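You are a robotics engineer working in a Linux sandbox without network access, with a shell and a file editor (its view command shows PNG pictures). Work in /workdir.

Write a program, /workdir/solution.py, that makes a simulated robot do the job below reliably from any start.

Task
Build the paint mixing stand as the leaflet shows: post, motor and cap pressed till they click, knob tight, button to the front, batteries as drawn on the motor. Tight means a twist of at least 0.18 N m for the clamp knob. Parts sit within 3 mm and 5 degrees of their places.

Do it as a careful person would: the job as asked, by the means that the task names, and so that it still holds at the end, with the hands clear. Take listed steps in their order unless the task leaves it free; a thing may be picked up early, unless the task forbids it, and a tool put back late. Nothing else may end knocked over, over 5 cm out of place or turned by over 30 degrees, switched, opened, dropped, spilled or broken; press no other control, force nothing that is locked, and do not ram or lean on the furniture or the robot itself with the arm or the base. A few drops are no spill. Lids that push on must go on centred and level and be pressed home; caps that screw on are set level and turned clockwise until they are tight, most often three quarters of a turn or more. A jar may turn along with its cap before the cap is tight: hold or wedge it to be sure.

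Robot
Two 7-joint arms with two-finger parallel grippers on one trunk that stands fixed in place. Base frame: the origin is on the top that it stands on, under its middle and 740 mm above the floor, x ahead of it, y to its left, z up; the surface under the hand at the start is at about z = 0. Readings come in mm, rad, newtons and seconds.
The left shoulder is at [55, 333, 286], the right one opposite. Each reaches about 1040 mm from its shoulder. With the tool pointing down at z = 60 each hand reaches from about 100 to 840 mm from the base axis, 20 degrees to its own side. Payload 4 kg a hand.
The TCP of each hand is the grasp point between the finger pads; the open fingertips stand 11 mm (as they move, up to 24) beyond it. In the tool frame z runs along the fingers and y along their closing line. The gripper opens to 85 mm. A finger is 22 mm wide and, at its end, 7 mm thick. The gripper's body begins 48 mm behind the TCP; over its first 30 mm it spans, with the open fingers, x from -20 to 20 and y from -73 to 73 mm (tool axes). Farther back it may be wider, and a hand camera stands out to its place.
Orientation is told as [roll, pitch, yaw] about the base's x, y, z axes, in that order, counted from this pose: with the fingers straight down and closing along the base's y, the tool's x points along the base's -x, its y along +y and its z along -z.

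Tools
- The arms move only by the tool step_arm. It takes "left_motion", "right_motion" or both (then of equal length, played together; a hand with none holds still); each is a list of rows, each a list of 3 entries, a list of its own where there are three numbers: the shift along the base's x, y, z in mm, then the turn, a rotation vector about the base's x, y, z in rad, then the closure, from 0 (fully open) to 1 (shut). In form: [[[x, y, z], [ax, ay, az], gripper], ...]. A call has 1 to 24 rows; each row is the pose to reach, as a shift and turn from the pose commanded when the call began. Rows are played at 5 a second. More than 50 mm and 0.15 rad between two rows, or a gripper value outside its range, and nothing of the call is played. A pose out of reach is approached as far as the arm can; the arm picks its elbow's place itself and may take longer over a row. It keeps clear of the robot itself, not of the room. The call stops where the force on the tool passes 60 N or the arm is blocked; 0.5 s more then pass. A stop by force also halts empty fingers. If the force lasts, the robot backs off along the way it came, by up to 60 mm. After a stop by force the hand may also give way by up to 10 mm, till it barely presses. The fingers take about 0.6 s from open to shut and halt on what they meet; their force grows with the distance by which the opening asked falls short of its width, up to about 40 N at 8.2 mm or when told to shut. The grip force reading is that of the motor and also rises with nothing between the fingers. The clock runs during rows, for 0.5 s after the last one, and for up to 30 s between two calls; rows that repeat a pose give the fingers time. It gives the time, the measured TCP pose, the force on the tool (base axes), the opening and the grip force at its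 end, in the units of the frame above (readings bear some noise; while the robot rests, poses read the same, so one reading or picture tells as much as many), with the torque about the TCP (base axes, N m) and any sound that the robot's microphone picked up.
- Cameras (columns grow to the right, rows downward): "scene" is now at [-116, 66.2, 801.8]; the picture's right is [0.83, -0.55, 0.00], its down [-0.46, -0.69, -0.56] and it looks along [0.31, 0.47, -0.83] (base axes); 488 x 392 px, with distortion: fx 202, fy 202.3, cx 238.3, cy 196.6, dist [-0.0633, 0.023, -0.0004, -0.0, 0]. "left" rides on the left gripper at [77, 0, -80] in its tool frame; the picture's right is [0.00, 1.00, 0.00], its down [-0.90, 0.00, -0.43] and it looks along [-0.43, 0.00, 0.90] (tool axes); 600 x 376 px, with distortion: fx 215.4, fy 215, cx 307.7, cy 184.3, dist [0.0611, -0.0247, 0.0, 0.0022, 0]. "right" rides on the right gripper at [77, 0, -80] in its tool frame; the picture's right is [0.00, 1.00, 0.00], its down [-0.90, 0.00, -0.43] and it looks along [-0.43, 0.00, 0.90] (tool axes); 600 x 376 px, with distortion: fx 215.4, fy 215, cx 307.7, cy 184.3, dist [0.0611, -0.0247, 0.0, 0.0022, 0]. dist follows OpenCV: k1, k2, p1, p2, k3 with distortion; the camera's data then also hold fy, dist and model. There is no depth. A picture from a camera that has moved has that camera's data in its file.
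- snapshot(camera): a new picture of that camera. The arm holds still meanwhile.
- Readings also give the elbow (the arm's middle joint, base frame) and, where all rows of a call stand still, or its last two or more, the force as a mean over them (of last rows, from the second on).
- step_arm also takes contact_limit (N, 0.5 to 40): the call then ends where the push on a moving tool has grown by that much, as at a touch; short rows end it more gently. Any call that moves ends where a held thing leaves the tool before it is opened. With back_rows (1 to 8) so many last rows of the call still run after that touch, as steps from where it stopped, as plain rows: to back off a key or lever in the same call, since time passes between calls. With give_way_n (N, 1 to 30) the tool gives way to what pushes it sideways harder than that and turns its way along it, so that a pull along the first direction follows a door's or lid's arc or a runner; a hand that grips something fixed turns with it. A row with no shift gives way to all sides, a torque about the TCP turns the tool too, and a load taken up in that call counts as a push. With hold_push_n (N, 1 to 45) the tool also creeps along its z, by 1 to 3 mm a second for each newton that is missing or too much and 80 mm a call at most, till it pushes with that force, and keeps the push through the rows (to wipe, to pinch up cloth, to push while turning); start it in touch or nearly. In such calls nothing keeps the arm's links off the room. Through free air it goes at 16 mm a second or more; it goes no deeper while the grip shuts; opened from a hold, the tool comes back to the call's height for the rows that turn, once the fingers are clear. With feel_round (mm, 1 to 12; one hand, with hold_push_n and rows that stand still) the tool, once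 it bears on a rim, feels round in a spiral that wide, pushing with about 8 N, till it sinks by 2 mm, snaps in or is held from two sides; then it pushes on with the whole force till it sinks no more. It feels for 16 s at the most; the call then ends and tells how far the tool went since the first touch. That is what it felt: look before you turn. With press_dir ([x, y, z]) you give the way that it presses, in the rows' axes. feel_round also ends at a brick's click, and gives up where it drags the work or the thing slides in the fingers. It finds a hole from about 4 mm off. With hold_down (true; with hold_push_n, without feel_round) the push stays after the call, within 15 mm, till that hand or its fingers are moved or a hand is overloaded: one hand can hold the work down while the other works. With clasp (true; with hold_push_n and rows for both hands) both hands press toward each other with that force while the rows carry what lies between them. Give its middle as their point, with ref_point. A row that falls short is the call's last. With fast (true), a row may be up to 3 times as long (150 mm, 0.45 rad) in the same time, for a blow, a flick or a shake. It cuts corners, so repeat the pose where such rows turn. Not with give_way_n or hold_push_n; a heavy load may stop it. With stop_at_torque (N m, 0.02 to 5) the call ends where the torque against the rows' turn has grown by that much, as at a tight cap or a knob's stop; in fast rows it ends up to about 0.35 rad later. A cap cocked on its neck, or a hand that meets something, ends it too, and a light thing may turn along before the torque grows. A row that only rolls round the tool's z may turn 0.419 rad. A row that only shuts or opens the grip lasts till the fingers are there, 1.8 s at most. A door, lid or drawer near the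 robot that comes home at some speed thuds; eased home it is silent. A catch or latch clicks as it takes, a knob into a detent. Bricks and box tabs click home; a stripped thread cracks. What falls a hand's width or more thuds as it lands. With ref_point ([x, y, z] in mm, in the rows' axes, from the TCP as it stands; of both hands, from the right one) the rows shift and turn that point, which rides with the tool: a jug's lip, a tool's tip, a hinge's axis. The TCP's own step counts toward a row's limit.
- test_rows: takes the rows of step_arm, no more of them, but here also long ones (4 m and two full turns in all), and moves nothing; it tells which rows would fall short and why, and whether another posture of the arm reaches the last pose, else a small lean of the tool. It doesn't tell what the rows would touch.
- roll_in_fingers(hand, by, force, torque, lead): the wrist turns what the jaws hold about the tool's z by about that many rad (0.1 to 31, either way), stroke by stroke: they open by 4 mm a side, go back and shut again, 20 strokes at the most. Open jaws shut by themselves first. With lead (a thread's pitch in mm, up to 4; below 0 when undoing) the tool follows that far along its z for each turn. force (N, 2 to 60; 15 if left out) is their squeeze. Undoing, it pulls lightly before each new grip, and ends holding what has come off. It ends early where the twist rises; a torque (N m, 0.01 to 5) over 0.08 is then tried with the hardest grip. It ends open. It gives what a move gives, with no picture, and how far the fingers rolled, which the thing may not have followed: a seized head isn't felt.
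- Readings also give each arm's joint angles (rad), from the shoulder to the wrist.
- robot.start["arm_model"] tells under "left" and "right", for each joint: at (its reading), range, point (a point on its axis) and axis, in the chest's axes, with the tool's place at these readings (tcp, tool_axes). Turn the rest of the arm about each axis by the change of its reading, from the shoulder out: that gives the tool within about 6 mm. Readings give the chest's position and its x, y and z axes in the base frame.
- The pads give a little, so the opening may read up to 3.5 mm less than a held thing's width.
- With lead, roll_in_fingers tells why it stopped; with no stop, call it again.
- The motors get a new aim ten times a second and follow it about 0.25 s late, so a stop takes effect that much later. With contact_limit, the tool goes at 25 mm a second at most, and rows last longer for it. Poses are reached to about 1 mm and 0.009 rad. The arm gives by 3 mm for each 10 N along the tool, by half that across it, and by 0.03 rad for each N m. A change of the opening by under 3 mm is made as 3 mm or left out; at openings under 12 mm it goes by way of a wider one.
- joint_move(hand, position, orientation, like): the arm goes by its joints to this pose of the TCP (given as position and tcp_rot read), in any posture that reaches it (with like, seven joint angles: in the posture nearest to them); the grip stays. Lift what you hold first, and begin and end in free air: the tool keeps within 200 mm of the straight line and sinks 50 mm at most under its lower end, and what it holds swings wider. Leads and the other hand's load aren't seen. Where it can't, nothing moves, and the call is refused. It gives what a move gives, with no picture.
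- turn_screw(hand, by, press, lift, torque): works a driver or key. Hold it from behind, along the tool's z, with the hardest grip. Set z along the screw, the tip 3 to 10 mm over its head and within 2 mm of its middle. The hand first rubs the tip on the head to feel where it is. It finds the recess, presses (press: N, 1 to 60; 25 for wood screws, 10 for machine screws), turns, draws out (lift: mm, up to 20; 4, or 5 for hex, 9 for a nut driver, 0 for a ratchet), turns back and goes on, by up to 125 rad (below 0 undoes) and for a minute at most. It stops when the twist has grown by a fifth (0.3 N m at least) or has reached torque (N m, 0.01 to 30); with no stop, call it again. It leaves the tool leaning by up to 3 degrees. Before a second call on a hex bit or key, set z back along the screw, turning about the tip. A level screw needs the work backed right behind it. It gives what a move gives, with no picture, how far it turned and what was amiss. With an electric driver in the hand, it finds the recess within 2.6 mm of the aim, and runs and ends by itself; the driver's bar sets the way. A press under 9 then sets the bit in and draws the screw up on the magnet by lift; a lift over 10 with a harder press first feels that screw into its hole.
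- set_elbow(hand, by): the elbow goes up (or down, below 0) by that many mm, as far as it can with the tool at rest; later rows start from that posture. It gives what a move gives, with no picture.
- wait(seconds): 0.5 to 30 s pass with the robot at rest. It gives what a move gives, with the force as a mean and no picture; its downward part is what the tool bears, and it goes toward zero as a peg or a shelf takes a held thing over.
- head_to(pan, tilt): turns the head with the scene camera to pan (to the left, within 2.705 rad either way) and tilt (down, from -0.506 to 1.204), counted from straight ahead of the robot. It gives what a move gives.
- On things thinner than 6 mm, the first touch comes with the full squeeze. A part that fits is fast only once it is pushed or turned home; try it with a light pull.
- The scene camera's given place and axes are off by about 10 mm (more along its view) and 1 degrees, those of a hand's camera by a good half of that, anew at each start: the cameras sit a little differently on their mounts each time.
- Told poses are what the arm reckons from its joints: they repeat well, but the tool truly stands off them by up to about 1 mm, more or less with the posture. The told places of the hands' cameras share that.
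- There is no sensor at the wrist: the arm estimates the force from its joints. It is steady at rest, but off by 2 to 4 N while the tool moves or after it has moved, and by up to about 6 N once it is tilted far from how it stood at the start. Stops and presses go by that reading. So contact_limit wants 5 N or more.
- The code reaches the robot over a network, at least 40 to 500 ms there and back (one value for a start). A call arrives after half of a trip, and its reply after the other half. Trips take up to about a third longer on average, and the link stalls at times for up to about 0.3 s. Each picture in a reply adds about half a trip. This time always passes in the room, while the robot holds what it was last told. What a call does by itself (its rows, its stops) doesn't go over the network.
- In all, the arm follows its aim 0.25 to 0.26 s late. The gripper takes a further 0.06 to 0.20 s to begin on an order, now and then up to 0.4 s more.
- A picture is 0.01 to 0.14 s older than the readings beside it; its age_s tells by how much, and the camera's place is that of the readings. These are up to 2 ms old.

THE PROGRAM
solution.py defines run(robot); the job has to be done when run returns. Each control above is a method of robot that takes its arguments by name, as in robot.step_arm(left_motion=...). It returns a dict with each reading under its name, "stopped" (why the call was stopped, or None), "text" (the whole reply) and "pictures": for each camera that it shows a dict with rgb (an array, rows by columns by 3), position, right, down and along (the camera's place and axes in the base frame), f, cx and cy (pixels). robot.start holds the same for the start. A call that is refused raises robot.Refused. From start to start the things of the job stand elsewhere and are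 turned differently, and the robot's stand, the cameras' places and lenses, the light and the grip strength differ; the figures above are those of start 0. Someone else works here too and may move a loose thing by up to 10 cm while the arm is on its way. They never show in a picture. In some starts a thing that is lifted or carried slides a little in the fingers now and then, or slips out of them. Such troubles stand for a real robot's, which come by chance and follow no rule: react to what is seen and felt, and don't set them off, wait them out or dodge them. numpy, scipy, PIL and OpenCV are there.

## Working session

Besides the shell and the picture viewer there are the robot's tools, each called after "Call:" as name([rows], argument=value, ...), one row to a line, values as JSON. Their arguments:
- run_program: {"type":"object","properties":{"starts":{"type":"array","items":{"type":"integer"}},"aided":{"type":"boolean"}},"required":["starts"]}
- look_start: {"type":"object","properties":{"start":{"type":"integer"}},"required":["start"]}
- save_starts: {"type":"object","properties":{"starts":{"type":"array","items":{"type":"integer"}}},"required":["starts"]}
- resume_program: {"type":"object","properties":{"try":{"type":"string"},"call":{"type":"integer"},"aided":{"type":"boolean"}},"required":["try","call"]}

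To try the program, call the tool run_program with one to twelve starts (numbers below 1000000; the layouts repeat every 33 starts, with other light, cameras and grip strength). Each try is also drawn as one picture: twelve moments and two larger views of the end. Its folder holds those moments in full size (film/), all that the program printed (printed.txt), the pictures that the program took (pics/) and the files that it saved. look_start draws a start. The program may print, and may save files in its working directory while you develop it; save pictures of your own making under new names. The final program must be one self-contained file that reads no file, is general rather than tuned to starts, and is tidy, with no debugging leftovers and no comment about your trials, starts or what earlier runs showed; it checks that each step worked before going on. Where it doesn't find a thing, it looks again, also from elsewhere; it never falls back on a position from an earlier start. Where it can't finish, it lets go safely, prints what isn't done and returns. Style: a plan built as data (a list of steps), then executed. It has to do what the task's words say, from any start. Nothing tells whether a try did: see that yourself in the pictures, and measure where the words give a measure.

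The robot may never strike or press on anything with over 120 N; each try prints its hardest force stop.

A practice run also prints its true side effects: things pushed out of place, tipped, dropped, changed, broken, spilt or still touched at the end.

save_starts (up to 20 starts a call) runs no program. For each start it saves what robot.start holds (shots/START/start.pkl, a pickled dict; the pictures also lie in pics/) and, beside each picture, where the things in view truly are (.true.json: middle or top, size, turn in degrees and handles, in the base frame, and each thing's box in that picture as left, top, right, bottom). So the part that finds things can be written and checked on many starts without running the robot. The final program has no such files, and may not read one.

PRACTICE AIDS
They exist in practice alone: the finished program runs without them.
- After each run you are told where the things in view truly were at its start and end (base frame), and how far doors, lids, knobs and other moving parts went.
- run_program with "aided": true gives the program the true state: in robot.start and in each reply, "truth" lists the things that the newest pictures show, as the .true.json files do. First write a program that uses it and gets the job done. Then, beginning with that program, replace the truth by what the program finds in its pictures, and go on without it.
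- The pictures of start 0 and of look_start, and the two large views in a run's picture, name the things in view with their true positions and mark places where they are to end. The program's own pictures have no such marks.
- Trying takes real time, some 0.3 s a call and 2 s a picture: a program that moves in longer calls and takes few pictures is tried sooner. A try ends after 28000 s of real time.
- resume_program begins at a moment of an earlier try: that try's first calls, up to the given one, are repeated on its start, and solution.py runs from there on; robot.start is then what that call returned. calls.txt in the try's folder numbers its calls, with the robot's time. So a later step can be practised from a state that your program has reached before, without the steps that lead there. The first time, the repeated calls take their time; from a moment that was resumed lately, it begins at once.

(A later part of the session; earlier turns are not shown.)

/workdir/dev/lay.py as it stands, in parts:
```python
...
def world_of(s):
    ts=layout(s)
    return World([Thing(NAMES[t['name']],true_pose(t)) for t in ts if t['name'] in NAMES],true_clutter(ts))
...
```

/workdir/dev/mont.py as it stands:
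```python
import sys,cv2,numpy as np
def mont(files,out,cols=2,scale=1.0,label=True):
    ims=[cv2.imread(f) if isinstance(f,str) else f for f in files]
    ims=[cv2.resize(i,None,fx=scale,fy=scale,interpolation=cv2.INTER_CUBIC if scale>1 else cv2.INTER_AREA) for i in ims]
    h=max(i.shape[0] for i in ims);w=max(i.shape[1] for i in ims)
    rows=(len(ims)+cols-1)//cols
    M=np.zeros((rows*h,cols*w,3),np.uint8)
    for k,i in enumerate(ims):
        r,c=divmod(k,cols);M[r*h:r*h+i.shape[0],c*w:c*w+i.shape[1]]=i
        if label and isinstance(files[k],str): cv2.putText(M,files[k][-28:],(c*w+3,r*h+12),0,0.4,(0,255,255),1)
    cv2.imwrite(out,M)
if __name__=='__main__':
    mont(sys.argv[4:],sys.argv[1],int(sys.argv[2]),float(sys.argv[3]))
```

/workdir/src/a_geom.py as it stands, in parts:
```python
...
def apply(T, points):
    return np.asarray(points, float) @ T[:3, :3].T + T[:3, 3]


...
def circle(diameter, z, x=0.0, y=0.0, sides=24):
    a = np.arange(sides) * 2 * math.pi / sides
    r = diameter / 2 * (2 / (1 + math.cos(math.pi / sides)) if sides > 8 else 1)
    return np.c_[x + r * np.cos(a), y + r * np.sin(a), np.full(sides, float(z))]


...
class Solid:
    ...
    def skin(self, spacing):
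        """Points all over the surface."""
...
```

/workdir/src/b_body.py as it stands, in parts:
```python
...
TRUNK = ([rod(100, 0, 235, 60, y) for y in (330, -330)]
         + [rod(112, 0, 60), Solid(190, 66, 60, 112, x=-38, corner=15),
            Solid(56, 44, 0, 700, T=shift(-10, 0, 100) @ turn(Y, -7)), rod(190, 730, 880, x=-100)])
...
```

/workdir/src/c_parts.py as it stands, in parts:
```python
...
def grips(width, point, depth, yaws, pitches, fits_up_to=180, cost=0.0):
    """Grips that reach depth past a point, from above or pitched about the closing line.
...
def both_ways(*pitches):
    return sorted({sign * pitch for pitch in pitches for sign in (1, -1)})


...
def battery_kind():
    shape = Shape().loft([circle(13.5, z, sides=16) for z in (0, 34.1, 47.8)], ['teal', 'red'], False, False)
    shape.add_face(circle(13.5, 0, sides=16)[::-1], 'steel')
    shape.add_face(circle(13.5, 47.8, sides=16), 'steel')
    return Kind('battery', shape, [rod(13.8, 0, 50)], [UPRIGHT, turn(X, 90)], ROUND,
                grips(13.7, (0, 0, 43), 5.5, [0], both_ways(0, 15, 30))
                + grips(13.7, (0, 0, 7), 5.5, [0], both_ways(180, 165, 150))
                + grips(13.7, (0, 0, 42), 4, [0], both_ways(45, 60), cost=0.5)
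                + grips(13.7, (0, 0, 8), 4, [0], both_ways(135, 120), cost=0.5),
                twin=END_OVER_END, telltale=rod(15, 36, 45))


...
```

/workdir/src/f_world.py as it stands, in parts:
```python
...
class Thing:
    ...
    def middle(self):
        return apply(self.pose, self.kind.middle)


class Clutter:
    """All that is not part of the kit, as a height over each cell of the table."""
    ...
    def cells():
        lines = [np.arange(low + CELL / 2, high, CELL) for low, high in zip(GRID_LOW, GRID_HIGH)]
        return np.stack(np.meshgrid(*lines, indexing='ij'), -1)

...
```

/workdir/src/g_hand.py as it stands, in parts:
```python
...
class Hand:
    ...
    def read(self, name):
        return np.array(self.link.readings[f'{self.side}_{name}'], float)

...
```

```bash
cd /workdir; cat src/y_job.py; cat dev/mk.sh dev/aided.py dev/truth.py dev/k5.py
```

```text
# ----------------------------------------------------------------------------
# The job
# ----------------------------------------------------------------------------

@dataclass
class Step:
    """A part, and its seat on the part of an earlier step. Entry is how far over the seat it first meets a rim."""
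    name: str
    kind: Kind
    parent: str
    seat: np.ndarray
    entry: float
    push: float = 0.0
    finish: str = ''


PLAN = [
    Step('post', POST, 'base', shift(-60, 0, 18), entry=30, push=22, finish='click'),
    Step('beaker', BEAKER, 'base', shift(40, 0, 18), entry=8),
    Step('arm', ARM, 'base', shift(-9.7, 0, 128), entry=26),
    Step('knob', KNOB, 'post', shift(0, 0, 130.3), entry=6, push=5, finish='tighten'),
    Step('whisk', WHISK, 'arm', shift(49.5, 0, -97.5), entry=118),
    Step('motor', MOTOR, 'arm', shift(49.5, 0, 14.3), entry=30, push=22, finish='click'),
    Step('left battery', BATTERY, 'motor', shift(-9, 0, 70), entry=32),
    Step('right battery', BATTERY, 'motor', shift(9, 0, 118.3) @ turn(X, 180), entry=32),
    Step('cap', CAP, 'motor', shift(0, 0, 93.8), entry=24, push=22, finish='click'),
]

SURVEY = {'right': [(515, -150, 180), (515, 70, 180), (300, -130, 90), (150, -50, 180), (230, -130, 0), (230, 110, 0)],
          'left': [(100, 560, 270), (130, 580, 200), (515, 540, 180), (515, 300, 180), (170, 130, 200), (330, 380, 90), (330, 300, 270),
                   (230, 560, 330)]}
SURVEY_HEIGHT = 320
ATTEMPTS = 5


class Job:
    def __init__(self, robot):
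        self.link = Link(robot)
        self.hands = [Hand(self.link, 'left'), Hand(self.link, 'right')]
        self.eyes = Eyes(self.link, self.hands)
        self.world = World([], Clutter.unknown())
        self.built = {}

    # Getting about

    def other(self, hand):
        return self.hands[1 - self.hands.index(hand)]

    def reach(self, hand):
        return Reach(hand, self.other(hand), self.world.without(hand.load))

    def park(self, hand):
        goal = hand.chain.forward(parked(hand)[None])[0][0]
        if gap(hand.tool, goal)[0] > 30:
            other = self.other(hand)
            self.go_by(Reach(hand, other, self.world, other.joints), goal, FULL_OPENING)

    def travel(self, hand, goal, opening=None):
        self.park(self.other(hand))
        self.go_by(self.reach(hand), goal, hand.asked if opening is None else opening)

    def go_by(self, reach, goal, opening):
        hand = reach.hand
        load = hand.load and (hand.load.kind, hand.grasp)
        widest = max(opening, hand.opening)
        self.straighten(reach, widest, load)
        legs = reach.path(hand.aim, goal, widest, load, hand.joints[6])
        if legs is None:
            raise Setback(f'the {hand.side} hand has no clear path')
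        pace = 0.5 if load and load[0].level else 1.0
        if opening != hand.asked:
            self.expect_free(hand.follow(legs[:1], pace))
            hand.asked, legs = opening, legs[1:]
        self.expect_free(hand.follow(legs, pace))
        self.straighten(reach, widest, load)
        if gap(hand.tool, goal)[0] > 3 or gap(hand.tool, goal)[1] > 1.5:
            self.expect_free(hand.go(goal, 0.5))
        if gap(hand.tool, goal)[0] > 8:
            raise Setback(f'the {hand.side} hand fell short')

    @staticmethod
    def straighten(reach, opening, load):
        """Brings the arm back into its usual posture where it has drifted from it and there is room to."""
        hand = reach.hand
        q = hand.chain.postures(hand.aim[None])[0][0]
        if abs(hand.joints[2]) < 0.45 or hand.chain.slack(q[None])[0] < 0 or (load and load[0].level):
            return
        way = np.linspace(hand.joints, q, 16)
        if reach.room(hand.chain.forward(way)[0], way, opening, load, 30).min() > 25:
            turned = Rotation.from_matrix(hand.aim[:3, :3] @ TOOL_DOWN).as_euler('xyz')
            with contextlib.suppress(Setback):
                hand.command('joint_move', position=hand.aim[:3, 3].tolist(), orientation=turned.tolist(), like=q.tolist())

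    @staticmethod
    def expect_free(stopped):
        if stopped:
            raise Setback(f'a move was stopped: {stopped}')

    def look_at(self, hand, point, distance, earlier=()):
        """A picture of a point, from a side as unlike the earlier views as the hand can reach."""
        tools, sights = vantages(point, distance)
        reach = self.reach(hand)
        q, slack = reach.slack(tools)
        merit = np.where((slack > 0.2) & (reach.room(tools, q, FULL_OPENING, enough=25) > 20), 0.0, -np.inf)
        merit -= 0.08 * np.abs(q - hand.joints).max(1)
        for view in earlier:
            merit -= 0.25 / (0.1 + np.linalg.norm(sights - unit(point - view.camera[:3, 3]), axis=1))
            merit -= 0.3 * np.maximum(tools[:, :3, 1] @ view.camera[:3, 0], 0)
        for k in np.argsort(-merit)[:min(3, np.isfinite(merit).sum())]:
            if reach.path(hand.aim, tools[k], FULL_OPENING, None, hand.joints[6]):
                self.travel(hand, tools[k], FULL_OPENING)
                return self.eyes.snap(hand)
        return None

    # Finding the kit

    def survey(self):
        views = []
        for hand in self.hands[::-1]:
            for x, y, yaw in SURVEY[hand.side]:
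                self.travel(hand, tool_pose((x, y, SURVEY_HEIGHT), yaw), FULL_OPENING)
                views.append(self.eyes.snap(hand))
        self.world = self.eyes.read_table(views)
        base = self.built['base'] = next(thing for thing in self.world.things if thing.kind is BASE)
        base.fitted = True
        for hand in self.hands:
            mine = []
            for _ in range(3):
                mine += filter(None, [self.look_at(hand, base.middle, 270, mine)])
            views += mine
        print('calibrated', self.eyes.calibrate(views, self.world.things), self.eyes.mounts)

    # Carrying

    def refit(self, view, thing, sigma, reaches):
        before = thing.pose
        thing.pose, support = self.eyes.measure(thing, [view], self.world.things, sigma, reaches)
        report('SEE', view, thing, before, support)

    def refit_load(self, hand, view):
        before = view.tool @ hand.grasp
        hand.grasp, support = self.eyes.measure_load(hand, view, self.world.things)
        hand.load.pose = view.tool @ hand.grasp
        report('HELD', view, hand.load, before, support)

    def take(self, carry, thing):
        hand, grip = carry.hand, carry.grip
        thing.pose = carry.pick.tool @ inverse(grip.tool)
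        way_in = inverse(carry.pick.tool) @ carry.pick.stand_off
        self.travel(hand, carry.pick.stand_off, carry.pick.opening)
        self.refit(self.eyes.snap(hand), thing, on_table(2, 3), (5, 3, 2))
        self.expect_free(hand.go(thing.pose @ grip.tool @ blend(np.eye(4), way_in, 0.4)))
        self.refit(self.eyes.snap(hand), thing, on_table(1, 2), (3, 2, 2))
        self.expect_free(hand.go(thing.pose @ grip.tool, contact_limit=9))
        hand.open_to(grip.width - thing.kind.squeeze)
        if abs(hand.opening - grip.width) > 4:
            raise Setback(f'the grip on the {thing.kind.name} reads {hand.opening:.1f} mm')
        height = height_to_clear(self.world.without(thing), thing.kind, thing.pose)
        hand.load, hand.grasp = thing, inverse(grip.tool)
        self.expect_free(hand.go(raised(hand.aim, height), 0.5))
        self.refit_load(hand, self.eyes.snap(hand))

    def release(self, hand, hold):
        thing, hand.load = hand.load, None
        thing.pose = hand.tool @ hand.grasp
        hand.open_to(hold.opening)
        self.expect_free(hand.go(hand.aim @ inverse(hold.tool) @ hold.stand_off, 0.6))

    def bring_over(self, hand, goal):
        height = height_to_clear(self.world.without(hand.load), hand.load.kind, goal)
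        self.travel(hand, raised(goal, height) @ inverse(hand.grasp))

    def put_down(self, carry):
        hand, thing = carry.hand, carry.hand.load
        goal = carry.place.tool @ inverse(carry.grip.tool)
        self.bring_over(hand, goal)
        self.refit_load(hand, self.eyes.snap(hand))
        self.expect_free(hand.go(raised(goal, 6) @ inverse(hand.grasp), 0.5))
        hand.go(raised(goal, -1.5) @ inverse(hand.grasp), 0.04, contact_limit=5)
        self.release(hand, carry.place)
        thing.pose = goal
        self.refit(self.eyes.snap(hand), thing, on_table(3, 4), (6, 4, 2))

    def seat_of(self, step):
        return self.built[step.parent].pose @ step.seat

    def insert(self, carry, step):
        hand, thing = carry.hand, carry.hand.load
        spin = inverse(self.seat_of(step)) @ carry.place.tool @ inverse(carry.grip.tool)

        def tool_at(height):
            return raised(self.seat_of(step) @ spin, height) @ inverse(hand.grasp)

        def proud():
            return hand.tool[2, 3] - tool_at(0)[2, 3]

        self.bring_over(hand, self.seat_of(step) @ spin)
        for height in (step.entry + 35, step.entry + 6):
            self.expect_free(hand.go(tool_at(height), 0.5))
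            view = self.eyes.snap(hand)
            self.refit_load(hand, view)
            self.refit(view, self.built[step.parent], (1, 1, 0.3, 0.1, 0.1, 0.5), (3, 2, 2))
        self.expect_free(hand.go(tool_at(step.entry + 3), 0.2))
        heard = len(self.link.sounds)
        hand.go(tool_at(-2), 0.1, contact_limit=6)
        print('   proud', proud(), 'off', hand.tool[:2, 3] - tool_at(0)[:2, 3])
        self.refit_load(hand, self.eyes.snap(hand))
        if proud() > step.entry - 3 and step.finish != 'tighten':
            raise Setback('jam')
        if step.push:
            hand.press(step.push, 15)
            print('   proud', proud(), 'off', hand.tool[:2, 3] - tool_at(0)[:2, 3])
            self.refit_load(hand, self.eyes.snap(hand))
        if step.finish == 'tighten':
            for _ in range(8):
                reply = hand.command('roll_in_fingers', by=8, force=20, torque=0.35, lead=1.0)
                if 'torque' in (reply['stopped'] or ''):
                    break
            hand.asked = hand.opening
        self.release(hand, carry.place)
        self.refit(self.eyes.snap(hand), thing, (1, 1, 2, 1, 1, 1), (4, 3, 2))

    def do(self, step):
        loose = [thing for thing in self.world.things if thing.kind is step.kind and not thing.fitted]
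        thing = max(loose, key=lambda thing: thing.pose[2, 2] * self.seat_of(step)[2, 2])
        while True:
            carries = plan_carries(self.hands, self.world, thing, self.seat_of(step))
            print(step.name, [(c.hand.side, round(180 - lean(c.pick.tool)), round(180 - lean(c.place.tool)), round(c.merit, 1)) for c in carries])
            if not carries:
                raise Setback(f'there is no way to bring the {step.name} to its place')
            self.take(carries[0], thing)
            if len(carries) == 1:
                break
            self.put_down(carries[0])
        self.insert(carries[0], step)
        thing.fitted = True
        self.built[step.name] = thing
#!/bin/bash
# mk.sh "python settings" [extra file] [checkpoint]
cd /workdir; (cat src/[a-y]_*.py; echo "VERBOSE=False;RESUME=None;LAST=99;TRUTH=True"; echo "$1"; cat dev/truth.py dev/aided.py $2
[ -n "$3" ] && python -c "import zlib,base64;print('RESUME=',base64.b64encode(zlib.compress(open('$3','rb').read())))") > solution.py; true
import pickle, os, traceback, sys
np.set_printoptions(suppress=True,linewidth=200,precision=2)
_call=Link.call
def call(self,control,**a):
    r=_call(self,control,**a); self.n=getattr(self,'n',0)+1
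    side=a.get('hand') or a.get('camera') or ('left' if 'left_motion' in a else 'right')
    opt={k:v for k,v in a.items() if 'motion' not in k and k not in('hand','camera','press_dir','position','orientation','like')}
    rows=a.get(side+'_motion')
    extra=[t[:(24 if t.startswith('stopped in') else 200)] for t in r['text'].split('\n') if t and not t.startswith(('time','left_','right_','chest','head','truth')) and 'joints allow' not in t]
    if control!='snapshot' and (VERBOSE or opt or r['stopped']):
        l=self.readings
        print(f"#{self.n} t{l['time']:.0f} {control} {side[0]} {len(rows) if rows else ''} {opt or ''}",np.array(l[side+'_position']),np.round(np.degrees(l[side+'_tcp_rot']),1),'F',np.array(l[side+'_ft_force']),'w',l[side+'_width'],l[side+'_finger_force'],*extra)
    return r
Link.call=call
SHOTS=[]
_snap=Eyes.snap
def snap(s,hand):
    v=_snap(s,hand);r=s.link.readings;d=dict(r['pictures'][hand.side]);d['hand']=hand.side
    d['tag']=f"{s.link.n} {sys._getframe(1).f_code.co_name}"; d['tools']={h.side:h.tool for h in s.hands}; d['widths']={h.side:h.opening for h in s.hands}; d['joints']={h.side:h.joints for h in s.hands}
    d['truth']=v.truth=r.get('truth'); d['load']=hand.load and (hand.load.kind.name,hand.grasp);d['mounts']=dict(s.mounts)
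    d['things']=[(t.kind.name,t.pose.copy(),t.fitted) for t in JOB.world.things];v.n=len(SHOTS)
    SHOTS.append(d); return v
Eyes.snap=snap
def vec(T): return np.r_[T[:3,3],np.degrees(Rotation.from_matrix(T[:3,:3]).as_rotvec())]
def report(what,view,thing,before,support):
    c=[t for t in view.truth or [] if NAMES.get(t['name']) is thing.kind];tr=''
    if c:
        t=min(c,key=lambda t:np.linalg.norm(t['centre']-thing.middle));tr=f"TRUE {t['centre']} {t['yaw']} {t['tilt']} {t['foot_top_z']}"
    print(f"   [{view.n}] {what} {thing.kind.name} {support:.2f} mid",thing.middle,f"yaw {heading(thing.pose):.1f} lean {lean(thing.pose):.1f} moved",thing.middle-apply(before,thing.kind.middle),np.degrees(rotation_between(before,thing.pose)),tr)
def read_table(s,views):
    ts=list({(t['name'],tuple(t['centre'])):t for v in views for t in v.truth}.values())
    w=World([Thing(NAMES[t['name']],true_pose(t)) for t in ts if t['name'] in NAMES],true_clutter(ts))
    return w
if TRUTH: Eyes.read_table=read_table
KINDS={k.name:k for k in NAMES.values()}
def checkpoint(job,name):
    st=dict(n=job.link.n,things=[(t.kind.name,t.pose,t.fitted) for t in job.world.things],built={k:job.world.things.index(t) for k,t in job.built.items()},clutter=(job.world.clutter.heights,job.world.clutter.bare),asked=[h.asked for h in job.hands],model=job.link.readings['arm_model'],mounts=getattr(job.eyes,'mounts',None))
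    pickle.dump(st,open(f'ck_{name}.pkl','wb')); print('CHECKPOINT',name,job.link.n)
def restore(robot,path):
    st=pickle.loads(__import__('zlib').decompress(__import__('base64').b64decode(path))); robot.start['arm_model']=st['model']
    job=Job(robot); job.link.n=st['n']; job.world=World([Thing(KINDS[k],T,f) for k,T,f in st['things']],Clutter(*st['clutter']))
    job.built={k:job.world.things[i] for k,i in st['built'].items()}
    for h,a in zip(job.hands,st['asked']): h.asked=a
    if st['mounts']: job.eyes.mounts=st['mounts']
    return job
def run(robot):
    global JOB
    try:
        JOB=job=restore(robot,RESUME) if RESUME else Job(robot)
        if not RESUME: job.survey()
        for step in PLAN[:LAST]:
            if step.name in job.built: continue
            checkpoint(job,step.name.replace(' ','_')); job.do(step)
    except Exception: traceback.print_exc(file=__import__('sys').stdout)
    finally: pickle.dump(SHOTS,open('shots.pkl','wb'))
NAMES={'green mixing beaker':BEAKER,'mixer arm':ARM,'long whisk':WHISK,'red-tipped battery':BATTERY,'square post':POST,'clamp knob':KNOB,'mixer motor':MOTOR,'battery cap':CAP,'whisk holder':HOLDER,'mixer stand base':BASE}
def true_pose(t):
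    k=NAMES[t['name']];h=t['size'][2] if k is not CAP else 24.5
    tilt=t['tilt']
    if k is MOTOR and 95<tilt<103: tilt=99.2
    if k is POST and 84<tilt<89: tilt=86.7
    T=shift(*t['centre'])@turn(Z,t['yaw'])@turn(X,tilt)@shift(0,-1.0*(k is MOTOR and 0),-h/2)
    if tilt==0 and t['foot_top_z'][0]<1.5: T[2,3]=0
    if k is MOTOR and tilt==99.2: T[2,3]=27.9
    if k is POST and tilt==86.7: T[2,3]=10.0
    return T
def true_clutter(ts):
    cells=Clutter.cells();H=np.zeros(cells.shape[:2]);bare=np.ones(H.shape,bool)
    base=[t for t in ts if t['name']=='mixer stand base'][0]
    bare&=(cells[...,1]<base['centre'][1]+280)&(cells[...,0]>-60)&(cells[...,1]>base['centre'][1]-420)
    for t in ts:
        if t['name'] in NAMES: continue
        T=shift(*t['centre'][:2])@turn(Z,t['yaw'])
        p=apply(inverse(T),np.dstack([cells,0*H]))
        m=(np.abs(p[...,0])<t['size'][0]/2+5)&(np.abs(p[...,1])<t['size'][1]/2+5)
        top=t['foot_top_z'][1]+0*H
        if 'leaflet' in t['name']: top=np.minimum(top,15+(p[...,1]+t['size'][1]/2+5)*2.8)
        H[m]=np.maximum(H[m],top[m]);bare[m]=False
    bare&=cells[...,0]<470
    return Clutter(H,bare)
exec(open('dev/off.py').read())
RGB=False;DEBUG=len(sys.argv)>2
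for run in eval(sys.argv[1]):
    V=load(run);truth=truth_things(V);truth+=[Thing(LEAFLET,shift(*t['centre'][:2])@turn(Z,t['yaw'])) for v in V for t in v.truth if 'leaflet' in t['name']]
    V=[v for v in V if 'survey' in v.tag][:14]
    e=Eyes(None,[]);e.mounts={'left':np.eye(4),'right':np.eye(4)}
    t0=time.time()
    for v in V: v.mount(np.eye(4),8)
    tb={s:table_tone([v for v in V if v.side==s]) for s in e.mounts}
    for v in V: sort_paints(v,tb[v.side])
    def err(t):
        c=[u for u in truth if u.kind is t.kind]
        if not c: return ''
        u=min(c,key=lambda u:np.linalg.norm(u.middle-t.middle))
        return '%.1f/%.0f'%(np.linalg.norm(u.middle-t.middle),min(gap(u.pose@s,t.pose)[1] for s in t.kind.spins))
    things=[];LEAST_SCORE=.25;find([BASE],V,things,(100,-300),(500,640));LEAST_SCORE=.42
    s=e.calibrate(V,things)
    for v in V: sort_paints(v,tb[v.side])
    by=things[0].middle[1];find([LEAFLET],V,things,(300,by-400),(700,by+400));miss=find((HOLDER,ARM,MOTOR,BEAKER,POST,CAP,KNOB,WHISK,BATTERY,BATTERY),V,things,(-60,-420),(600,800))
    e.calibrate(V,things)
    for v in V: sort_paints(v,tb[v.side])
    cl=carve(V,things)
    print(run[4:],*[f'{t.kind.name[:4]} {t.score:.2f} {err(t)}'+(f' L{t.lead:.2f}' if t.lead else '')+' |' for t in things],[k.name for k in miss],'%.0fs'%(time.time()-t0),flush=True)
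    pickle.dump(([(t.kind.name,t.pose) for t in things],cl.heights,cl.bare),open(f'dev/w_{run[4:]}.pkl','wb'))
```

```bash
cd /workdir; cat dev/off.py dev/fake.py dev/p1.py dev/sh.py; ls runs; ls shots | head -50; ls dev/*.pkl
```

```text
import os;os.environ['OMP_NUM_THREADS']=os.environ['OPENBLAS_NUM_THREADS']='1'
import sys,pickle,glob,json,time
sys.path[:0]=['dev']
from mont import mont
for f in sorted(glob.glob('/workdir/src/[a-y]_*.py')):
    exec(compile(open(f).read(),f,'exec'))
exec(open('dev/truth.py').read())
np.set_printoptions(suppress=True,linewidth=200,precision=2)
KINDS={k.name:k for k in [*NAMES.values(),LEAFLET]}
_st=pickle.load(open('shots/1/start.pkl','rb'))
CH={h:Chain(_st['arm_model'][h],pose(_st['chest position'])) for h in('left','right')}
RGB=True
def load(run):
    V=[]
    for i,d in enumerate(pickle.load(open(sorted(glob.glob(f'runs/{run}*'))[0]+'/shots.pkl','rb'))):
        h=d['hand'];sp=np.concatenate([CH[k].spheres(np.array(d['joints'][k]),k!=h) for k in CH])
        v=View(d,h,d['tools'][h],d['widths'][h],sp);v.tag=f"{i}:{d['tag']}";v.truth=d.get('truth');v.d=d;v.rgb=d['rgb'].astype(np.float32) if RGB else None;V.append(v)
    return V
def truth_things(V):
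    ts=list({(t['name'],tuple(t['centre'])):t for v in V for t in v.truth}.values())
    return [Thing(NAMES[t['name']],true_pose(t)) for t in ts if t['name'] in NAMES]
def draw(view,items,k=4,pad=15,box=None,gain=1.4,lines=True,size=None,screens=None,mask=False):
    pts=[];
    for shape,T in items:
        m=mark_edges(view,view.camera,shape,T,2,screens,spacing=2.5)
        if m is not None:
            uv=view.project(apply(T,m.points))[0];pts.append((uv,match(m,uv,0.8)[1]))
    if not pts and box is None: return np.zeros((10,10,3),np.uint8)
    if box is None:
        a=np.concatenate([p[0] for p in pts]);box=[*np.maximum(a.min(0)-pad,0).astype(int),*(a.max(0)+pad).astype(int)]
    im=view.rgb[:,:,::-1].copy()
    if mask: im[view.blocked,2]+=50
    im=im[box[1]:box[3],box[0]:box[2]]
    if size: k=min(size/im.shape[0],size/im.shape[1])
    im=np.clip(255*(im/255.)**(1/gain),0,255).astype(np.uint8)
    im=cv2.resize(im,None,fx=k,fy=k,interpolation=cv2.INTER_CUBIC)
    if lines:
      for uv,t in pts:
        for p,q in zip((uv-box[:2]+0.5)*k-0.5,t): cv2.circle(im,(int(p[0]*16),int(p[1]*16)),14 if k>1.5 else 6,(0,255,255) if q>0.4 else (0,0,255),-1,cv2.LINE_AA,4)
    im=np.ascontiguousarray(im[::-1,::-1]);cv2.putText(im,getattr(view,'tag',''),(2,12),0,0.4,(255,255,255),1)
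    return im
def vec(T): return np.r_[T[:3,3],np.degrees(Rotation.from_matrix(T[:3,:3]).as_rotvec())]
def fitdims(build,dims,free,T,views,sigma,reaches=(5,3,2,2),vs=0.25,per_view=None,screens=None):
    dims=dict(dims);nf=len(free);nv=len(views)
    x=np.zeros(nf+6+3*nv);sc=np.r_[[5]*nf,sigma[:3],np.radians(sigma[3:]),[vs]*(3*nv)];d0=dict(dims)
    def dd(x): return {**d0,**{k:d0[k]+x[i] for i,k in enumerate(free)}}
    def TT(x,j): return shift(*x[nf+6+3*j:nf+9+3*j])@(per_view[j] if per_view else np.eye(4))@T@nudge(x[nf:nf+6])
    for reach in reaches:
        sh=build(**dd(x));M=[mark_edges(v,v.camera,sh,TT(x,j),reach,screens) for j,v in enumerate(views)]
        dE=[(build(**dd(x+np.eye(len(x))[i]*1e-3)).ends-sh.ends)/1e-3 for i in range(nf)];xl=x.copy()
        for spread in np.geomspace(0.7*reach,0.3*reach,5):
            H=np.diag(1/sc**2);g=-x/sc**2;sup=cnt=0
            for j,(v,m) in enumerate(zip(views,M)):
                if m is None: continue
                def f(x):
                    E=sh.ends[m.edge]+sum((x[i]-xl[i])*dE[i][m.edge] for i in range(nf))
                    return v.pixels(apply(inverse(v.camera)@TT(x,j),E[:,0]+m.along[:,None]*(E[:,1]-E[:,0])))
                uv=f(x);off,tr=match(m,uv,spread);J=np.zeros((len(uv),len(x)))
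                for i in list(range(nf+6))+[nf+6+3*j+k for k in range(3)]:
                    d=np.zeros(len(x));d[i]=1e-4;J[:,i]=np.einsum('ij,ij->i',f(x+d)-uv,m.normal)/1e-4
                w=m.weight*tr/0.25;H+=J.T@(J*w[:,None]);g+=J.T@(w*off);sup+=m.weight@match(m,uv,0.8)[1];cnt+=m.weight.sum()
            x=x+np.linalg.solve(H,g)
    s=np.sqrt(np.diag(np.linalg.inv(H)))
    print(' '.join(f'{k}={dd(x)[k]:.2f}({s[i]:.2f})' for i,k in enumerate(free)),'support %.2f'%(sup/cnt))
    P=T@nudge(x[nf:nf+6]);print('  pose',P[:3,3],'yaw %.2f lean %.2f'%(heading(P),lean(P)))
    return dd(x),P,[TT(x,j) for j in range(nv)]
import sys;sys.path[:0]=['dev']
exec(open('solution.py').read())
import json,time
from maps import things as raw_things
exec(open('dev/lay.py').read().split('raw_things\n',1)[1])
class Fake:
    class Refused(Exception): pass
    def __init__(s,n):
        s.start=pickle.load(open(f'shots/{n}/start.pkl','rb'));s.r={k:v for k,v in s.start.items()};s.r['stopped']=None;s.ts=layout(n)
        chest=pose(s.start['chest position']);s.ch={h:Chain(s.start['arm_model'][h],chest) for h in('left','right')}
        s.T={h:pose(s.r[h+'_position'],Rotation.from_euler('xyz',s.r[h+'_tcp_rot']).as_matrix()@TOOL_DOWN) for h in s.ch};s.r['text']='';s.worst=9
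    def track(s,h,T):
        q,ok=s.ch[h].solve(T[None],np.array([s.r[h+'_joint angles']]),8);s.T[h]=T
        room=np.minimum(q-s.ch[h].low,s.ch[h].high-q).min()
        if not ok[0] or room<0.0: print('!!! LIMIT',h,q,T[:3,3])
        s.r[h+'_joint angles']=q[0];s.r[h+'_position']=T[:3,3];s.r[h+'_tcp_rot']=Rotation.from_matrix(T[:3,:3]@TOOL_DOWN).as_euler('xyz')
    def step_arm(s,**a):
        h='left' if 'left_motion' in a else 'right';A=P=s.T[h];assert 0<len(a[h+'_motion'])<=24
        for d,w,g in a[h+'_motion']:
            T=pose(A[:3,3]+d,cv2.Rodrigues(np.array(w))[0]@A[:3,:3]);mm,dg=gap(P,T);assert mm<=50 and dg<=8.59,(mm,dg);P=T;s.track(h,T);s.r['time']+=0.2
        s.r['time']+=0.8;s.r[h+'_width']=max(85*(1-g),WIDTH.get(h,0));return dict(s.r)
    def joint_move(s,hand,position,orientation,like):
        s.r[hand+'_joint angles']=np.array(like);s.r['time']+=2;return dict(s.r)
    def roll_in_fingers(s,**a): return dict(s.r,stopped='torque')
    def snapshot(s,camera):
        d=dict(s.start['pictures'][camera]);C=s.T[camera]@CAMERA_MOUNT;d.update(position=C[:3,3],right=C[:3,0],down=C[:3,1],along=C[:3,2]);s.r['time']+=.5
        return dict(s.r,pictures={camera:d},truth=s.ts)
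WIDTH={}
_take=Job.take
def take(self,c,t): WIDTH[c.hand.side]=c.grip.width;_take(self,c,t)
Job.take=take
Job.refit=lambda *a:None;Job.refit_load=lambda *a:None;Eyes.calibrate=lambda *a:None;checkpoint=lambda *a:None
Link.call=lambda self,c,**a:(setattr(self,'n',getattr(self,'n',0)+1),_call(self,c,**a))[1]
for n in eval(sys.argv[1]):
    f=Fake(n);t0=time.time();SHOTS.clear();WIDTH.clear();run(f);print('START',n,'time',f.r['time'],'calls',JOB.link.n,'cpu',time.time()-t0,flush=True)
exec(open('dev/lay.py').read())
ST=[(POST,shift(-60,0,18)),(BEAKER,shift(40,0,18)),(ARM,shift(-9.7,0,128)),(KNOB,shift(-60,0,142.3)),(WHISK,shift(39.8,0,30.5)),(MOTOR,shift(39.8,0,142.3)),(BATTERY,shift(39.8-9,0,212)),(BATTERY,shift(39.8+9,0,262)@INVERTED),(CAP,shift(39.8,0,236))]
for s in eval(sys.argv[1]):
    w=world_of(s);link=Link(Still(s));hands=[Hand(link,'left'),Hand(link,'right')]
    B=[t for t in w.things if t.kind is BASE][0].pose;out=f'{s:2d}'
    t0=time.time()
    for k,rel in ST:
        c=[t for t in w.things if t.kind is k and not t.fitted]
        if k is BATTERY: c=[t for t in c if t.pose[2,2]*rel[2,2]>0]
        if not c: out+=f' | {k.name} ?';continue
        th=c[0];way=plan_carries(hands,w,th,B@rel)
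        out+=f' | {k.name[:4]} '+(' '.join(f"{c.hand.side[0]}{180-lean(c.pick.tool):.0f}/{180-lean(c.place.tool):.0f}:{c.merit:.1f}" for c in way) or 'NONE!!')
        th.pose=B@rel;th.fitted=True
    print(out,'%.0fs'%(time.time()-t0),flush=True)
import sys,pickle,cv2,numpy as np
sys.path.insert(0,'dev')
from mont import mont
# usage: sh.py run idx,idx,... cols scale [rot] [crop x0,y0,x1,y1]
S=pickle.load(open(sys.argv[1]+'/shots.pkl','rb'))
idx=[int(i) for i in sys.argv[2].split(',')] if sys.argv[2]!='all' else range(len(S))
ims=[]
for i in idx:
    im=np.ascontiguousarray(S[i]['rgb'][:,:,::-1])
    if len(sys.argv)>6:
        a=list(map(int,sys.argv[6].split(',')));im=im[a[1]:a[3],a[0]:a[2]]
    if len(sys.argv)>5 and sys.argv[5]=='1': im=im[::-1,::-1]
    im=cv2.resize(im,None,fx=float(sys.argv[4]),fy=float(sys.argv[4]),interpolation=cv2.INTER_CUBIC)
    cv2.putText(im,f"{i} {S[i]['tag']}",(3,14),0,0.5,(0,255,255),1)
    ims.append(im)
mont(ims,'dev/m.png',int(sys.argv[3]))
003_start1
004_start1
005_start1
006_start1
007_start1
008_start1
009_start1
010_start1
011_start1
012_start22
013_start22
014_start13
014_start22
014_start26
015_start22
016_start0
016_start1
016_start10
016_start11
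016_start2
016_start3
016_start4
016_start5
016_start6
016_start7
016_start8
016_start9
0
1
10
11
12
13
14
15
16
17
18
19
2
20
21
22
23
24
25
26
27
28
29
3
30
31
32
4
5
6
7
8
9
dev/ba_004_start1.pkl
dev/cal012.pkl
dev/cal_014_start13.pkl
dev/cal_014_start22.pkl
dev/cal_014_start26.pkl
dev/cal_016_start0.pkl
dev/cal_016_start1.pkl
dev/cal_016_start10.pkl
dev/cal_016_start11.pkl
dev/cal_016_start2.pkl
dev/cal_016_start3.pkl
dev/cal_016_start4.pkl
dev/cal_016_start5.pkl
dev/cal_016_start6.pkl
dev/cal_016_start7.pkl
dev/cal_016_start8.pkl
dev/cal_016_start9.pkl
dev/w_start0.pkl
dev/w_start1.pkl
dev/w_start10.pkl
dev/w_start11.pkl
dev/w_start13.pkl
dev/w_start2.pkl
dev/w_start22.pkl
dev/w_start26.pkl
dev/w_start3.pkl
dev/w_start4.pkl
dev/w_start5.pkl
dev/w_start6.pkl
dev/w_start7.pkl
dev/w_start8.pkl
dev/w_start9.pkl
```

View /workdir/start0/pics/000_scene.png

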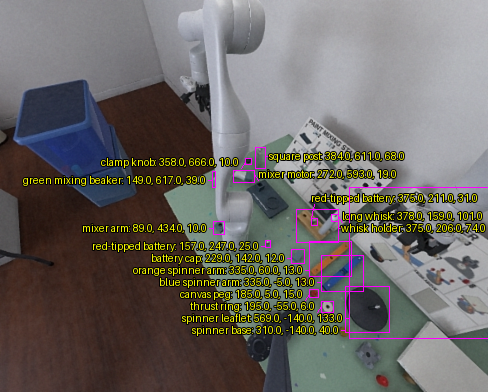

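```bash
cd /workdir; cat dev/lay.py; ls runs/014_start22; grep -n -i "roll_in\|snap\|hold_push" runs/014_start22/printed.txt runs/015_start22/printed.txt | cut -c1-420 | head -30
```

```text
exec(open('dev/off.py').read())
from maps import things as raw_things
def layout(s):
    ts=raw_things(s);names=[t['name'] for t in ts]
    sp=[t for t in ts if t['name']=='orange spinner arm'][0]
    by=sp['centre'][1]+364
    if 'mixer stand base' not in names: ts.append(dict(name='mixer stand base',centre=[295,by,24],size=[185,112,48],yaw=-90,tilt=0,foot_top_z=[0,48]))
    if 'mixer leaflet' not in names: ts.append(dict(name='mixer leaflet',centre=[569,by,133],size=[420,193,265],yaw=-90,tilt=0,foot_top_z=[0,265]))
    if 'spinner leaflet' not in names: ts.append(dict(name='spinner leaflet',centre=[569,by-564,133],size=[420,193,265],yaw=-90,tilt=0,foot_top_z=[0,265]))
    return ts
def world_of(s):
    ts=layout(s)
    return World([Thing(NAMES[t['name']],true_pose(t)) for t in ts if t['name'] in NAMES],true_clutter(ts))
class Still:
    def __init__(s,n): s.start=pickle.load(open(f'shots/{n}/start.pkl','rb'))
calls.txt
ck_arm.pkl
ck_beaker.pkl
ck_cap.pkl
ck_knob.pkl
ck_left_battery.pkl
ck_motor.pkl
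ck_post.pkl
ck_right_battery.pkl
ck_whisk.pkl
film
film.png
pics
printed.txt
shots.pkl
solution.py
runs/014_start22/printed.txt:34:#78 t173 step_arm l 15 {'hold_push_n': 22} [294.5 185.3 153.4] [-0.5  0.4 89.9] F [-4.2  0.5 19. ] w 13.9 44.8 q [ 0.3   0.17 -0.27  2.26  0.07  0.7   0.94] ['heard: snap']
runs/014_start22/printed.txt:84:#149 t292 step_arm l 15 {'hold_push_n': 5} [294.1 185.8 178.7] [-0.9 -0.1 44.7] F [-1.4 -1.7  5. ] w 30.4 44.8 q [ 0.26  0.11 -0.3   2.22  0.04  0.8   1.76] []
runs/014_start22/printed.txt:87:#151 t336 roll_in_fingers l  {'by': 8, 'force': 20, 'torque': 0.35, 'lead': 1.0} [293.9 185.3 176.8] [ -1.2   1.3 126.6] F [0.2 0.4 0.9] w 45.2 0.0 q [ 0.33  0.11 -0.25  2.24  0.05  0.78  0.31] ['fingers rolled: 7.994', 'strokes: 4']
runs/014_start22/printed.txt:88:#152 t372 roll_in_fingers l  {'by': 8, 'force': 20, 'torque': 0.35, 'lead': 1.0} [294.1 185.7 175.9] [-1.7 -1.2 28. ] F [-0.5 -0.4 -1.4] w 45.2 0.1 q [ 0.11  0.12 -0.48  2.24  0.08  0.76  2.01] ['fingers rolled: 7.994', 'strokes: 4']
runs/014_start22/printed.txt:89:#153 t417 roll_in_fingers l  {'by': 8, 'force': 20, 'torque': 0.35, 'lead': 1.0} [294.2 186.8 175.2] [ -1.8   1.4 109.7] F [-0.3 -0.8 -0.2] w 45.2 0.0 q [ 0.24  0.11 -0.34  2.25  0.07  0.76  0.6 ] ['fingers rolled: 7.994', 'strokes: 4']
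runs/014_start22/printed.txt:90:#154 t455 roll_in_fingers l  {'by': 8, 'force': 20, 'torque': 0.35, 'lead': 1.0} [294.2 185.9 174. ] [-1.2 -2.1 11.5] F [ 0.4  1.4 -0.4] w 45.2 0.0 q [-0.56  0.48 -1.48  2.23  0.64  0.93  1.63] ['fingers rolled: 7.994', 'strokes: 4']
runs/014_start22/printed.txt:91:#155 t496 roll_in_fingers l  {'by': 8, 'force': 20, 'torque': 0.35, 'lead': 1.0} [293.8 185.9 174.2] [-2.1  1.2 97.7] F [ 1.1 -0.3 -0.7] w 46.1 0.1 q [-0.4   0.23 -1.09  2.24  0.3   0.78  0.54] ['fingers rolled: 5.655', 'strokes: 5', 'stopped: the twist at the wrist rose to the torque asked for']
runs/014_start22/printed.txt:124:#199 t569 step_arm r 15 {'hold_push_n': 22} [293.6  84.1 233.8] [ -2.3  -0.1 178.4] F [-1.9  3.5 21.5] w 42.3 44.9 q [ 1.2   0.43  0.24  1.55 -0.13  1.14 -0.96] ['heard: snap']
runs/014_start22/printed.txt:174:#269 t685 step_arm l 15 {'hold_push_n': 22} [294.   86.3 275.5] [-0.6 -0.3 88.5] F [-3.5  4.2 22.4] w 26.4 45.1 q [0.86 0.11 0.05 1.85 0.01 1.18 0.79] []
runs/015_start22/printed.txt:31:#305 t726 step_arm l 24 {'hold_push_n': 4} [294.8  86.5 273.5] [ 0.5  1.6 88.4] F [-3.9 -1.1  2.1] w 26.4 45.0
runs/015_start22/printed.txt:35:#311 t736 step_arm l 24 {'hold_push_n': 4} [294.1  86.  269.8] [-0.2  1.7 88.5] F [-2.8  1.5  4.1] w 26.4 44.5
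runs/015_start22/printed.txt:39:#317 t751 step_arm l 5 {'hold_push_n': 12, 'feel_round': 3} [293.7  85.9 268.3] [-0.1  0.4 88.3] F [-1.4  0.1 -0.7] w 26.4 45.0 the left tool went since the first touch: [-1.4, 0.9, -8.2] heard: snap stopped in row 5 (left h
runs/015_start22/printed.txt:41:#319 t754 step_arm l 10 {'hold_push_n': 22} [293.7  85.5 267.9] [-0.2  1.  88.2] F [-4.6  3.5 21.1] w 26.4 44.7
```

```bash
cd /workdir; sed -i 's/(BATTERY,shift(39.8-9,0,212)),(BATTERY,shift(39.8+9,0,262)@INVERTED)/(BATTERY,shift(39.8-8.3,0,206.6)),(BATTERY,shift(39.8+8.3,0,206.6)@END_OVER_END)/' dev/p1.py
python - <<'E'
import re
s=open('src/c_parts.py').read()
s=s.replace("grips(13.7, (0, 0, 43), 5.5, [0], both_ways(0, 15, 30))","grips(13.7, (0, 0, 43.5), 4.5, [0], both_ways(0, 15, 30))").replace("grips(13.7, (0, 0, 7), 5.5, [0], both_ways(180, 165, 150))","grips(13.7, (0, 0, 6), 5, [0], both_ways(180, 165, 150))")
open('src/c_parts.py','w').write(s)
E
(timeout 560 python dev/p1.py "range(0,33,2)" > /tmp/p1a.txt 2>&1 &) ; timeout 560 python dev/p1.py "range(1,33,2)" > /tmp/p1b.txt 2>&1; sleep 15; sort -n /tmp/p1a.txt /tmp/p1b.txt | cut -c1-260
```

```text
 0 | post l0/0:3.2 | beak l15/15:3.1 | arm l45/45:1.6 l15/15:3.1 | knob l0/0:3.1 | whis l12/12:2.5 | moto l1/1:3.2 l42/57:2.3 l0/0:3.3 | batt l30/30:2.0 | batt l15/15:2.1 | cap l0/0:2.0 27s
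 1 | post l0/0:3.2 | beak l0/0:3.3 | arm r15/15:2.9 | knob l0/0:2.6 | whis r12/12:2.5 | moto r1/1:3.1 r42/57:2.4 l0/0:3.3 | batt l15/15:2.3 | batt r15/15:2.0 | cap l0/0:2.1 18s
 2 | post l0/0:3.2 | beak l0/0:3.3 | arm r15/15:2.9 | knob r0/0:2.6 | whis r12/12:2.5 | moto r14/14:2.2 r42/57:2.3 l0/0:3.2 | batt l15/15:2.3 | batt r15/15:2.0 | cap l0/0:2.1 21s
 3 | post l12/12:2.8 | beak l0/0:3.3 | arm r15/15:3.0 | knob r0/0:3.0 | whis r12/12:2.5 | moto r16/16:2.5 l29/70:2.2 r0/0:3.2 | batt l30/30:2.0 | batt r15/15:2.0 | cap l0/0:2.1 18s
 4 | post l7/80:1.3 | beak r0/0:3.3 | arm r0/0:3.1 | knob r0/0:2.5 | whis l12/12:2.5 | moto r30/30:2.6 r0/0:3.1 | batt l30/30:1.9 | batt l15/15:2.0 | cap l0/0:2.0 18s
 5 | post l0/0:3.3 | beak r15/15:2.9 | arm l15/15:2.9 | knob ? | whis l12/12:2.5 | moto l45/45:2.3 l0/0:3.3 | batt l30/30:2.0 | batt l15/15:2.1 | cap l15/15:2.8 l0/0:2.1 12s
 6 | post l3/3:2.5 l30/57:2.0 r0/0:3.2 | beak l0/0:3.3 | arm r0/0:2.9 | knob r15/15:3.0 l0/0:3.0 | whis r12/12:2.5 | moto r1/1:3.0 l42/57:2.3 l0/0:3.3 | batt l15/15:2.3 | batt r15/15:2.0 | cap l15/15:2.9 l0/0:2.1 46s
 7 | post l7/7:2.7 r30/57:2.0 r0/0:3.3 | beak l0/0:3.3 | arm r0/0:3.1 | knob l0/0:2.6 | whis r12/12:2.5 | moto r1/1:3.2 l42/57:2.3 l0/0:3.3 | batt l15/15:2.3 | batt r15/15:2.0 | cap l0/0:2.1 31s
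 8 | post l0/0:3.2 | beak l15/15:3.1 | arm l30/30:2.5 | knob l0/0:2.9 | whis l12/12:2.5 | moto l16/16:2.3 r42/57:2.4 l0/0:3.2 | batt l30/30:1.9 | batt l15/15:2.0 | cap l0/0:2.1 13s
 9 | post r30/57:1.8 | beak r0/0:3.3 | arm NONE!! | knob r30/30:2.7 l0/0:3.1 | whis r12/12:2.5 | moto l42/57:2.2 l0/0:3.3 | batt l15/15:2.3 | batt r15/15:2.0 | cap l0/0:2.1 61s
10 | post l0/0:3.2 | beak l0/0:3.3 | arm r30/30:1.4 l15/15:3.1 | knob l0/0:3.0 | whis r12/12:2.6 | moto r16/16:2.3 l42/57:2.3 l0/0:3.3 | batt l15/15:2.3 | batt r15/15:2.0 | cap l0/0:2.1 41s
11 | post l0/0:3.2 | beak r30/30:2.8 | arm l30/30:2.9 | knob l0/0:3.0 | whis l12/12:2.5 | moto l0/0:3.2 | batt l15/15:2.3 | batt l15/15:2.1 | cap l0/0:2.0 3s
12 | post r30/57:1.8 | beak r0/0:3.3 | arm r0/0:2.7 | knob l42/42:2.6 r0/0:3.0 | whis r12/12:2.5 | moto NONE!! | battery ? | batt l15/15:2.3 | cap l0/0:2.1 27s
13 | post l0/0:3.2 | beak l0/0:3.3 | arm r15/15:2.9 | knob r0/0:3.0 | whis r12/12:2.5 | moto l0/0:3.3 | batt l15/15:2.3 | batt r15/15:2.0 | cap l0/0:2.1 3s
14 | post l30/57:1.7 | beak r0/0:3.3 | arm r0/0:3.1 | knob r0/0:3.0 | whis r12/12:2.5 | moto l0/0:3.3 | batt l15/15:2.3 | batt r15/15:2.0 | cap l0/0:2.1 8s
15 | post l30/57:1.8 | beak r0/0:3.3 | arm r0/0:3.1 | knob r0/0:2.6 | whis l12/12:2.5 | moto l16/16:3.0 r42/57:2.4 l0/0:3.3 | battery ? | batt l15/15:2.3 | cap l0/0:2.1 21s
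16 | post l30/57:1.2 | beak l0/0:3.3 | arm r0/0:3.1 | knob r15/15:3.0 l0/0:3.1 | whis r12/12:2.5 | moto r1/1:2.8 r42/57:2.3 l0/0:3.2 | batt l15/15:2.3 | batt r15/15:2.0 | cap l0/0:2.1 32s
17 | post l30/57:1.9 | beak r15/15:3.1 | arm l15/15:3.0 | knob l15/15:3.1 l0/0:3.0 | whis l12/12:2.5 | moto l0/0:3.3 | batt l30/30:1.9 | batt l15/15:2.0 | cap l30/30:2.8 l0/0:2.1 10s
18 | post l0/0:3.2 | beak r15/15:2.9 | arm l15/15:2.8 | knob l0/0:3.1 | whis l12/12:2.5 | moto l16/16:3.1 l42/57:2.3 l0/0:3.3 | batt l15/15:2.3 | batt l15/15:2.0 | cap l30/30:2.8 l0/0:2.1 13s
19 | post l17/70:1.5 | beak r0/0:3.3 | arm r15/15:3.0 | knob r0/0:3.0 | whis r12/12:2.5 | moto NONE!! | batt l15/15:2.3 | batt r15/15:2.0 | cap l0/0:2.1 26s
20 | post l0/0:3.2 | beak l15/15:3.1 | arm l45/45:2.5 | knob l0/0:3.0 | whis l12/12:2.5 | moto l15/15:2.9 l0/0:3.3 | batt r15/15:2.0 | batt l15/15:2.0 | cap l0/0:1.9 8s
21 | post l17/70:1.7 r0/0:3.2 | beak r0/0:3.3 | arm r15/15:3.0 | knob l0/0:3.0 | whis r12/12:2.5 | moto l42/57:2.0 l0/0:3.3 | batt l15/15:2.3 | batt r15/15:2.0 | cap l0/0:2.1 19s
22 | post l0/0:3.2 | beak l0/0:3.3 | arm r15/15:3.0 | knob l0/0:3.0 | whis r12/12:2.5 | moto r0/0:3.2 | batt l15/15:2.3 | batt r15/15:2.0 | cap l0/0:2.1 3s
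23 | post l0/0:3.1 | beak l0/0:3.2 | arm r0/0:2.8 | knob r0/0:2.8 | whis l12/12:2.5 | moto l30/30:2.6 l0/0:3.3 | batt r15/15:2.3 | batt r15/15:2.0 | cap l0/0:2.1 13s
24 | post r30/57:1.8 | beak l0/0:3.3 | arm r15/15:3.1 | knob l0/0:2.9 | whis r12/12:2.5 | moto l1/1:2.9 l42/57:2.4 l0/0:3.3 | batt l15/15:2.3 | batt r15/15:2.0 | cap l0/0:2.1 26s
25 | post l0/0:3.2 | beak l0/0:3.3 | arm r15/15:3.1 | knob r15/15:3.1 r0/0:3.0 | whis r12/12:2.5 | moto r16/16:2.8 r42/57:2.3 l0/0:3.1 | batt l15/15:2.3 | batt r15/15:2.0 | cap l15/15:3.0 l0/0:2.1 29s
26 | post l17/70:1.2 | beak l0/0:3.3 | arm r15/15:3.0 | knob r0/0:2.6 | whis r12/12:2.5 | moto r0/0:3.2 | batt l15/15:2.3 | batt r15/15:2.0 | cap l0/0:2.1 8s
27 | post l3/3:2.0 r30/57:2.0 l0/0:3.2 | beak r0/0:3.3 | arm l15/15:2.9 | knob r15/15:3.0 l0/0:3.0 | whis r12/12:2.5 | moto l16/16:3.1 r42/57:2.4 l0/0:3.3 | batt l15/15:2.3 | batt l15/15:2.0 | cap l0/0:2.1 30s
28 | post l0/0:3.2 | beak r0/0:3.3 | arm NONE!! | knob r0/0:3.0 | whis r12/12:2.5 | moto l16/16:2.8 r42/57:2.4 l0/0:3.3 | batt l15/15:2.3 | batt r15/15:2.0 | cap l0/0:2.1 20s
29 | post l0/0:3.2 | beak r0/0:3.3 | arm r15/15:2.6 | knob l0/0:3.0 | whis r12/12:2.5 | moto r29/70:2.1 l0/0:3.3 | batt l15/15:2.3 | batt r15/15:2.0 | cap l0/0:2.1 13s
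30 | post l0/0:3.2 | beak r0/0:3.3 | arm r0/0:3.1 | knob l0/0:2.9 | whis r12/12:2.5 | moto r1/1:2.8 r42/57:2.3 l0/0:3.3 | batt l15/15:2.3 | batt r15/15:2.0 | cap l0/0:2.1 20s
31 | post l30/57:1.9 l0/0:3.3 | beak r15/15:2.9 | arm l15/15:2.8 | knob l0/0:3.0 | whis l12/12:2.5 | moto l70/70:1.6 l0/0:3.3 | batt l15/15:2.3 | batt l15/15:2.0 | cap r0/0:3.3 l0/0:2.1 14s
```

```bash
cd /workdir; cat > dev/p5.py <<'E'
exec(open('dev/lay.py').read())
ims=[]
for s in eval(sys.argv[1]):
    w=world_of(s);k=0.75
    im=np.full((int(800*k),int(1100*k),3),255,np.uint8)
    def px(p): return np.c_[(800-p[:,1])*k,(680-p[:,0])*k].astype(np.int32)
    c=Clutter.cells()[w.clutter.heights>0]
    for p in px(c): cv2.circle(im,tuple(map(int,p)),3,(180,180,180),-1)
    for so in TRUNK[:4]: cv2.fillConvexPoly(im,cv2.convexHull(px(so.skin(10))),(90,90,90))
    for t in w.things:
        for so in t.kind.solids: cv2.polylines(im,[cv2.convexHull(px(apply(t.pose,so.skin(5))))],True,(200,0,0),1)
        cv2.putText(im,t.kind.name,tuple(map(int,px(t.middle[None])[0])),0,0.45,(0,0,200),1)
    cv2.putText(im,str(s),(5,25),0,0.9,(0,0,0),2);ims.append(im)
mont(ims,'dev/m.png',2)
E
python dev/p5.py "[9,28,12,19]"
```

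```text
(no output)
```

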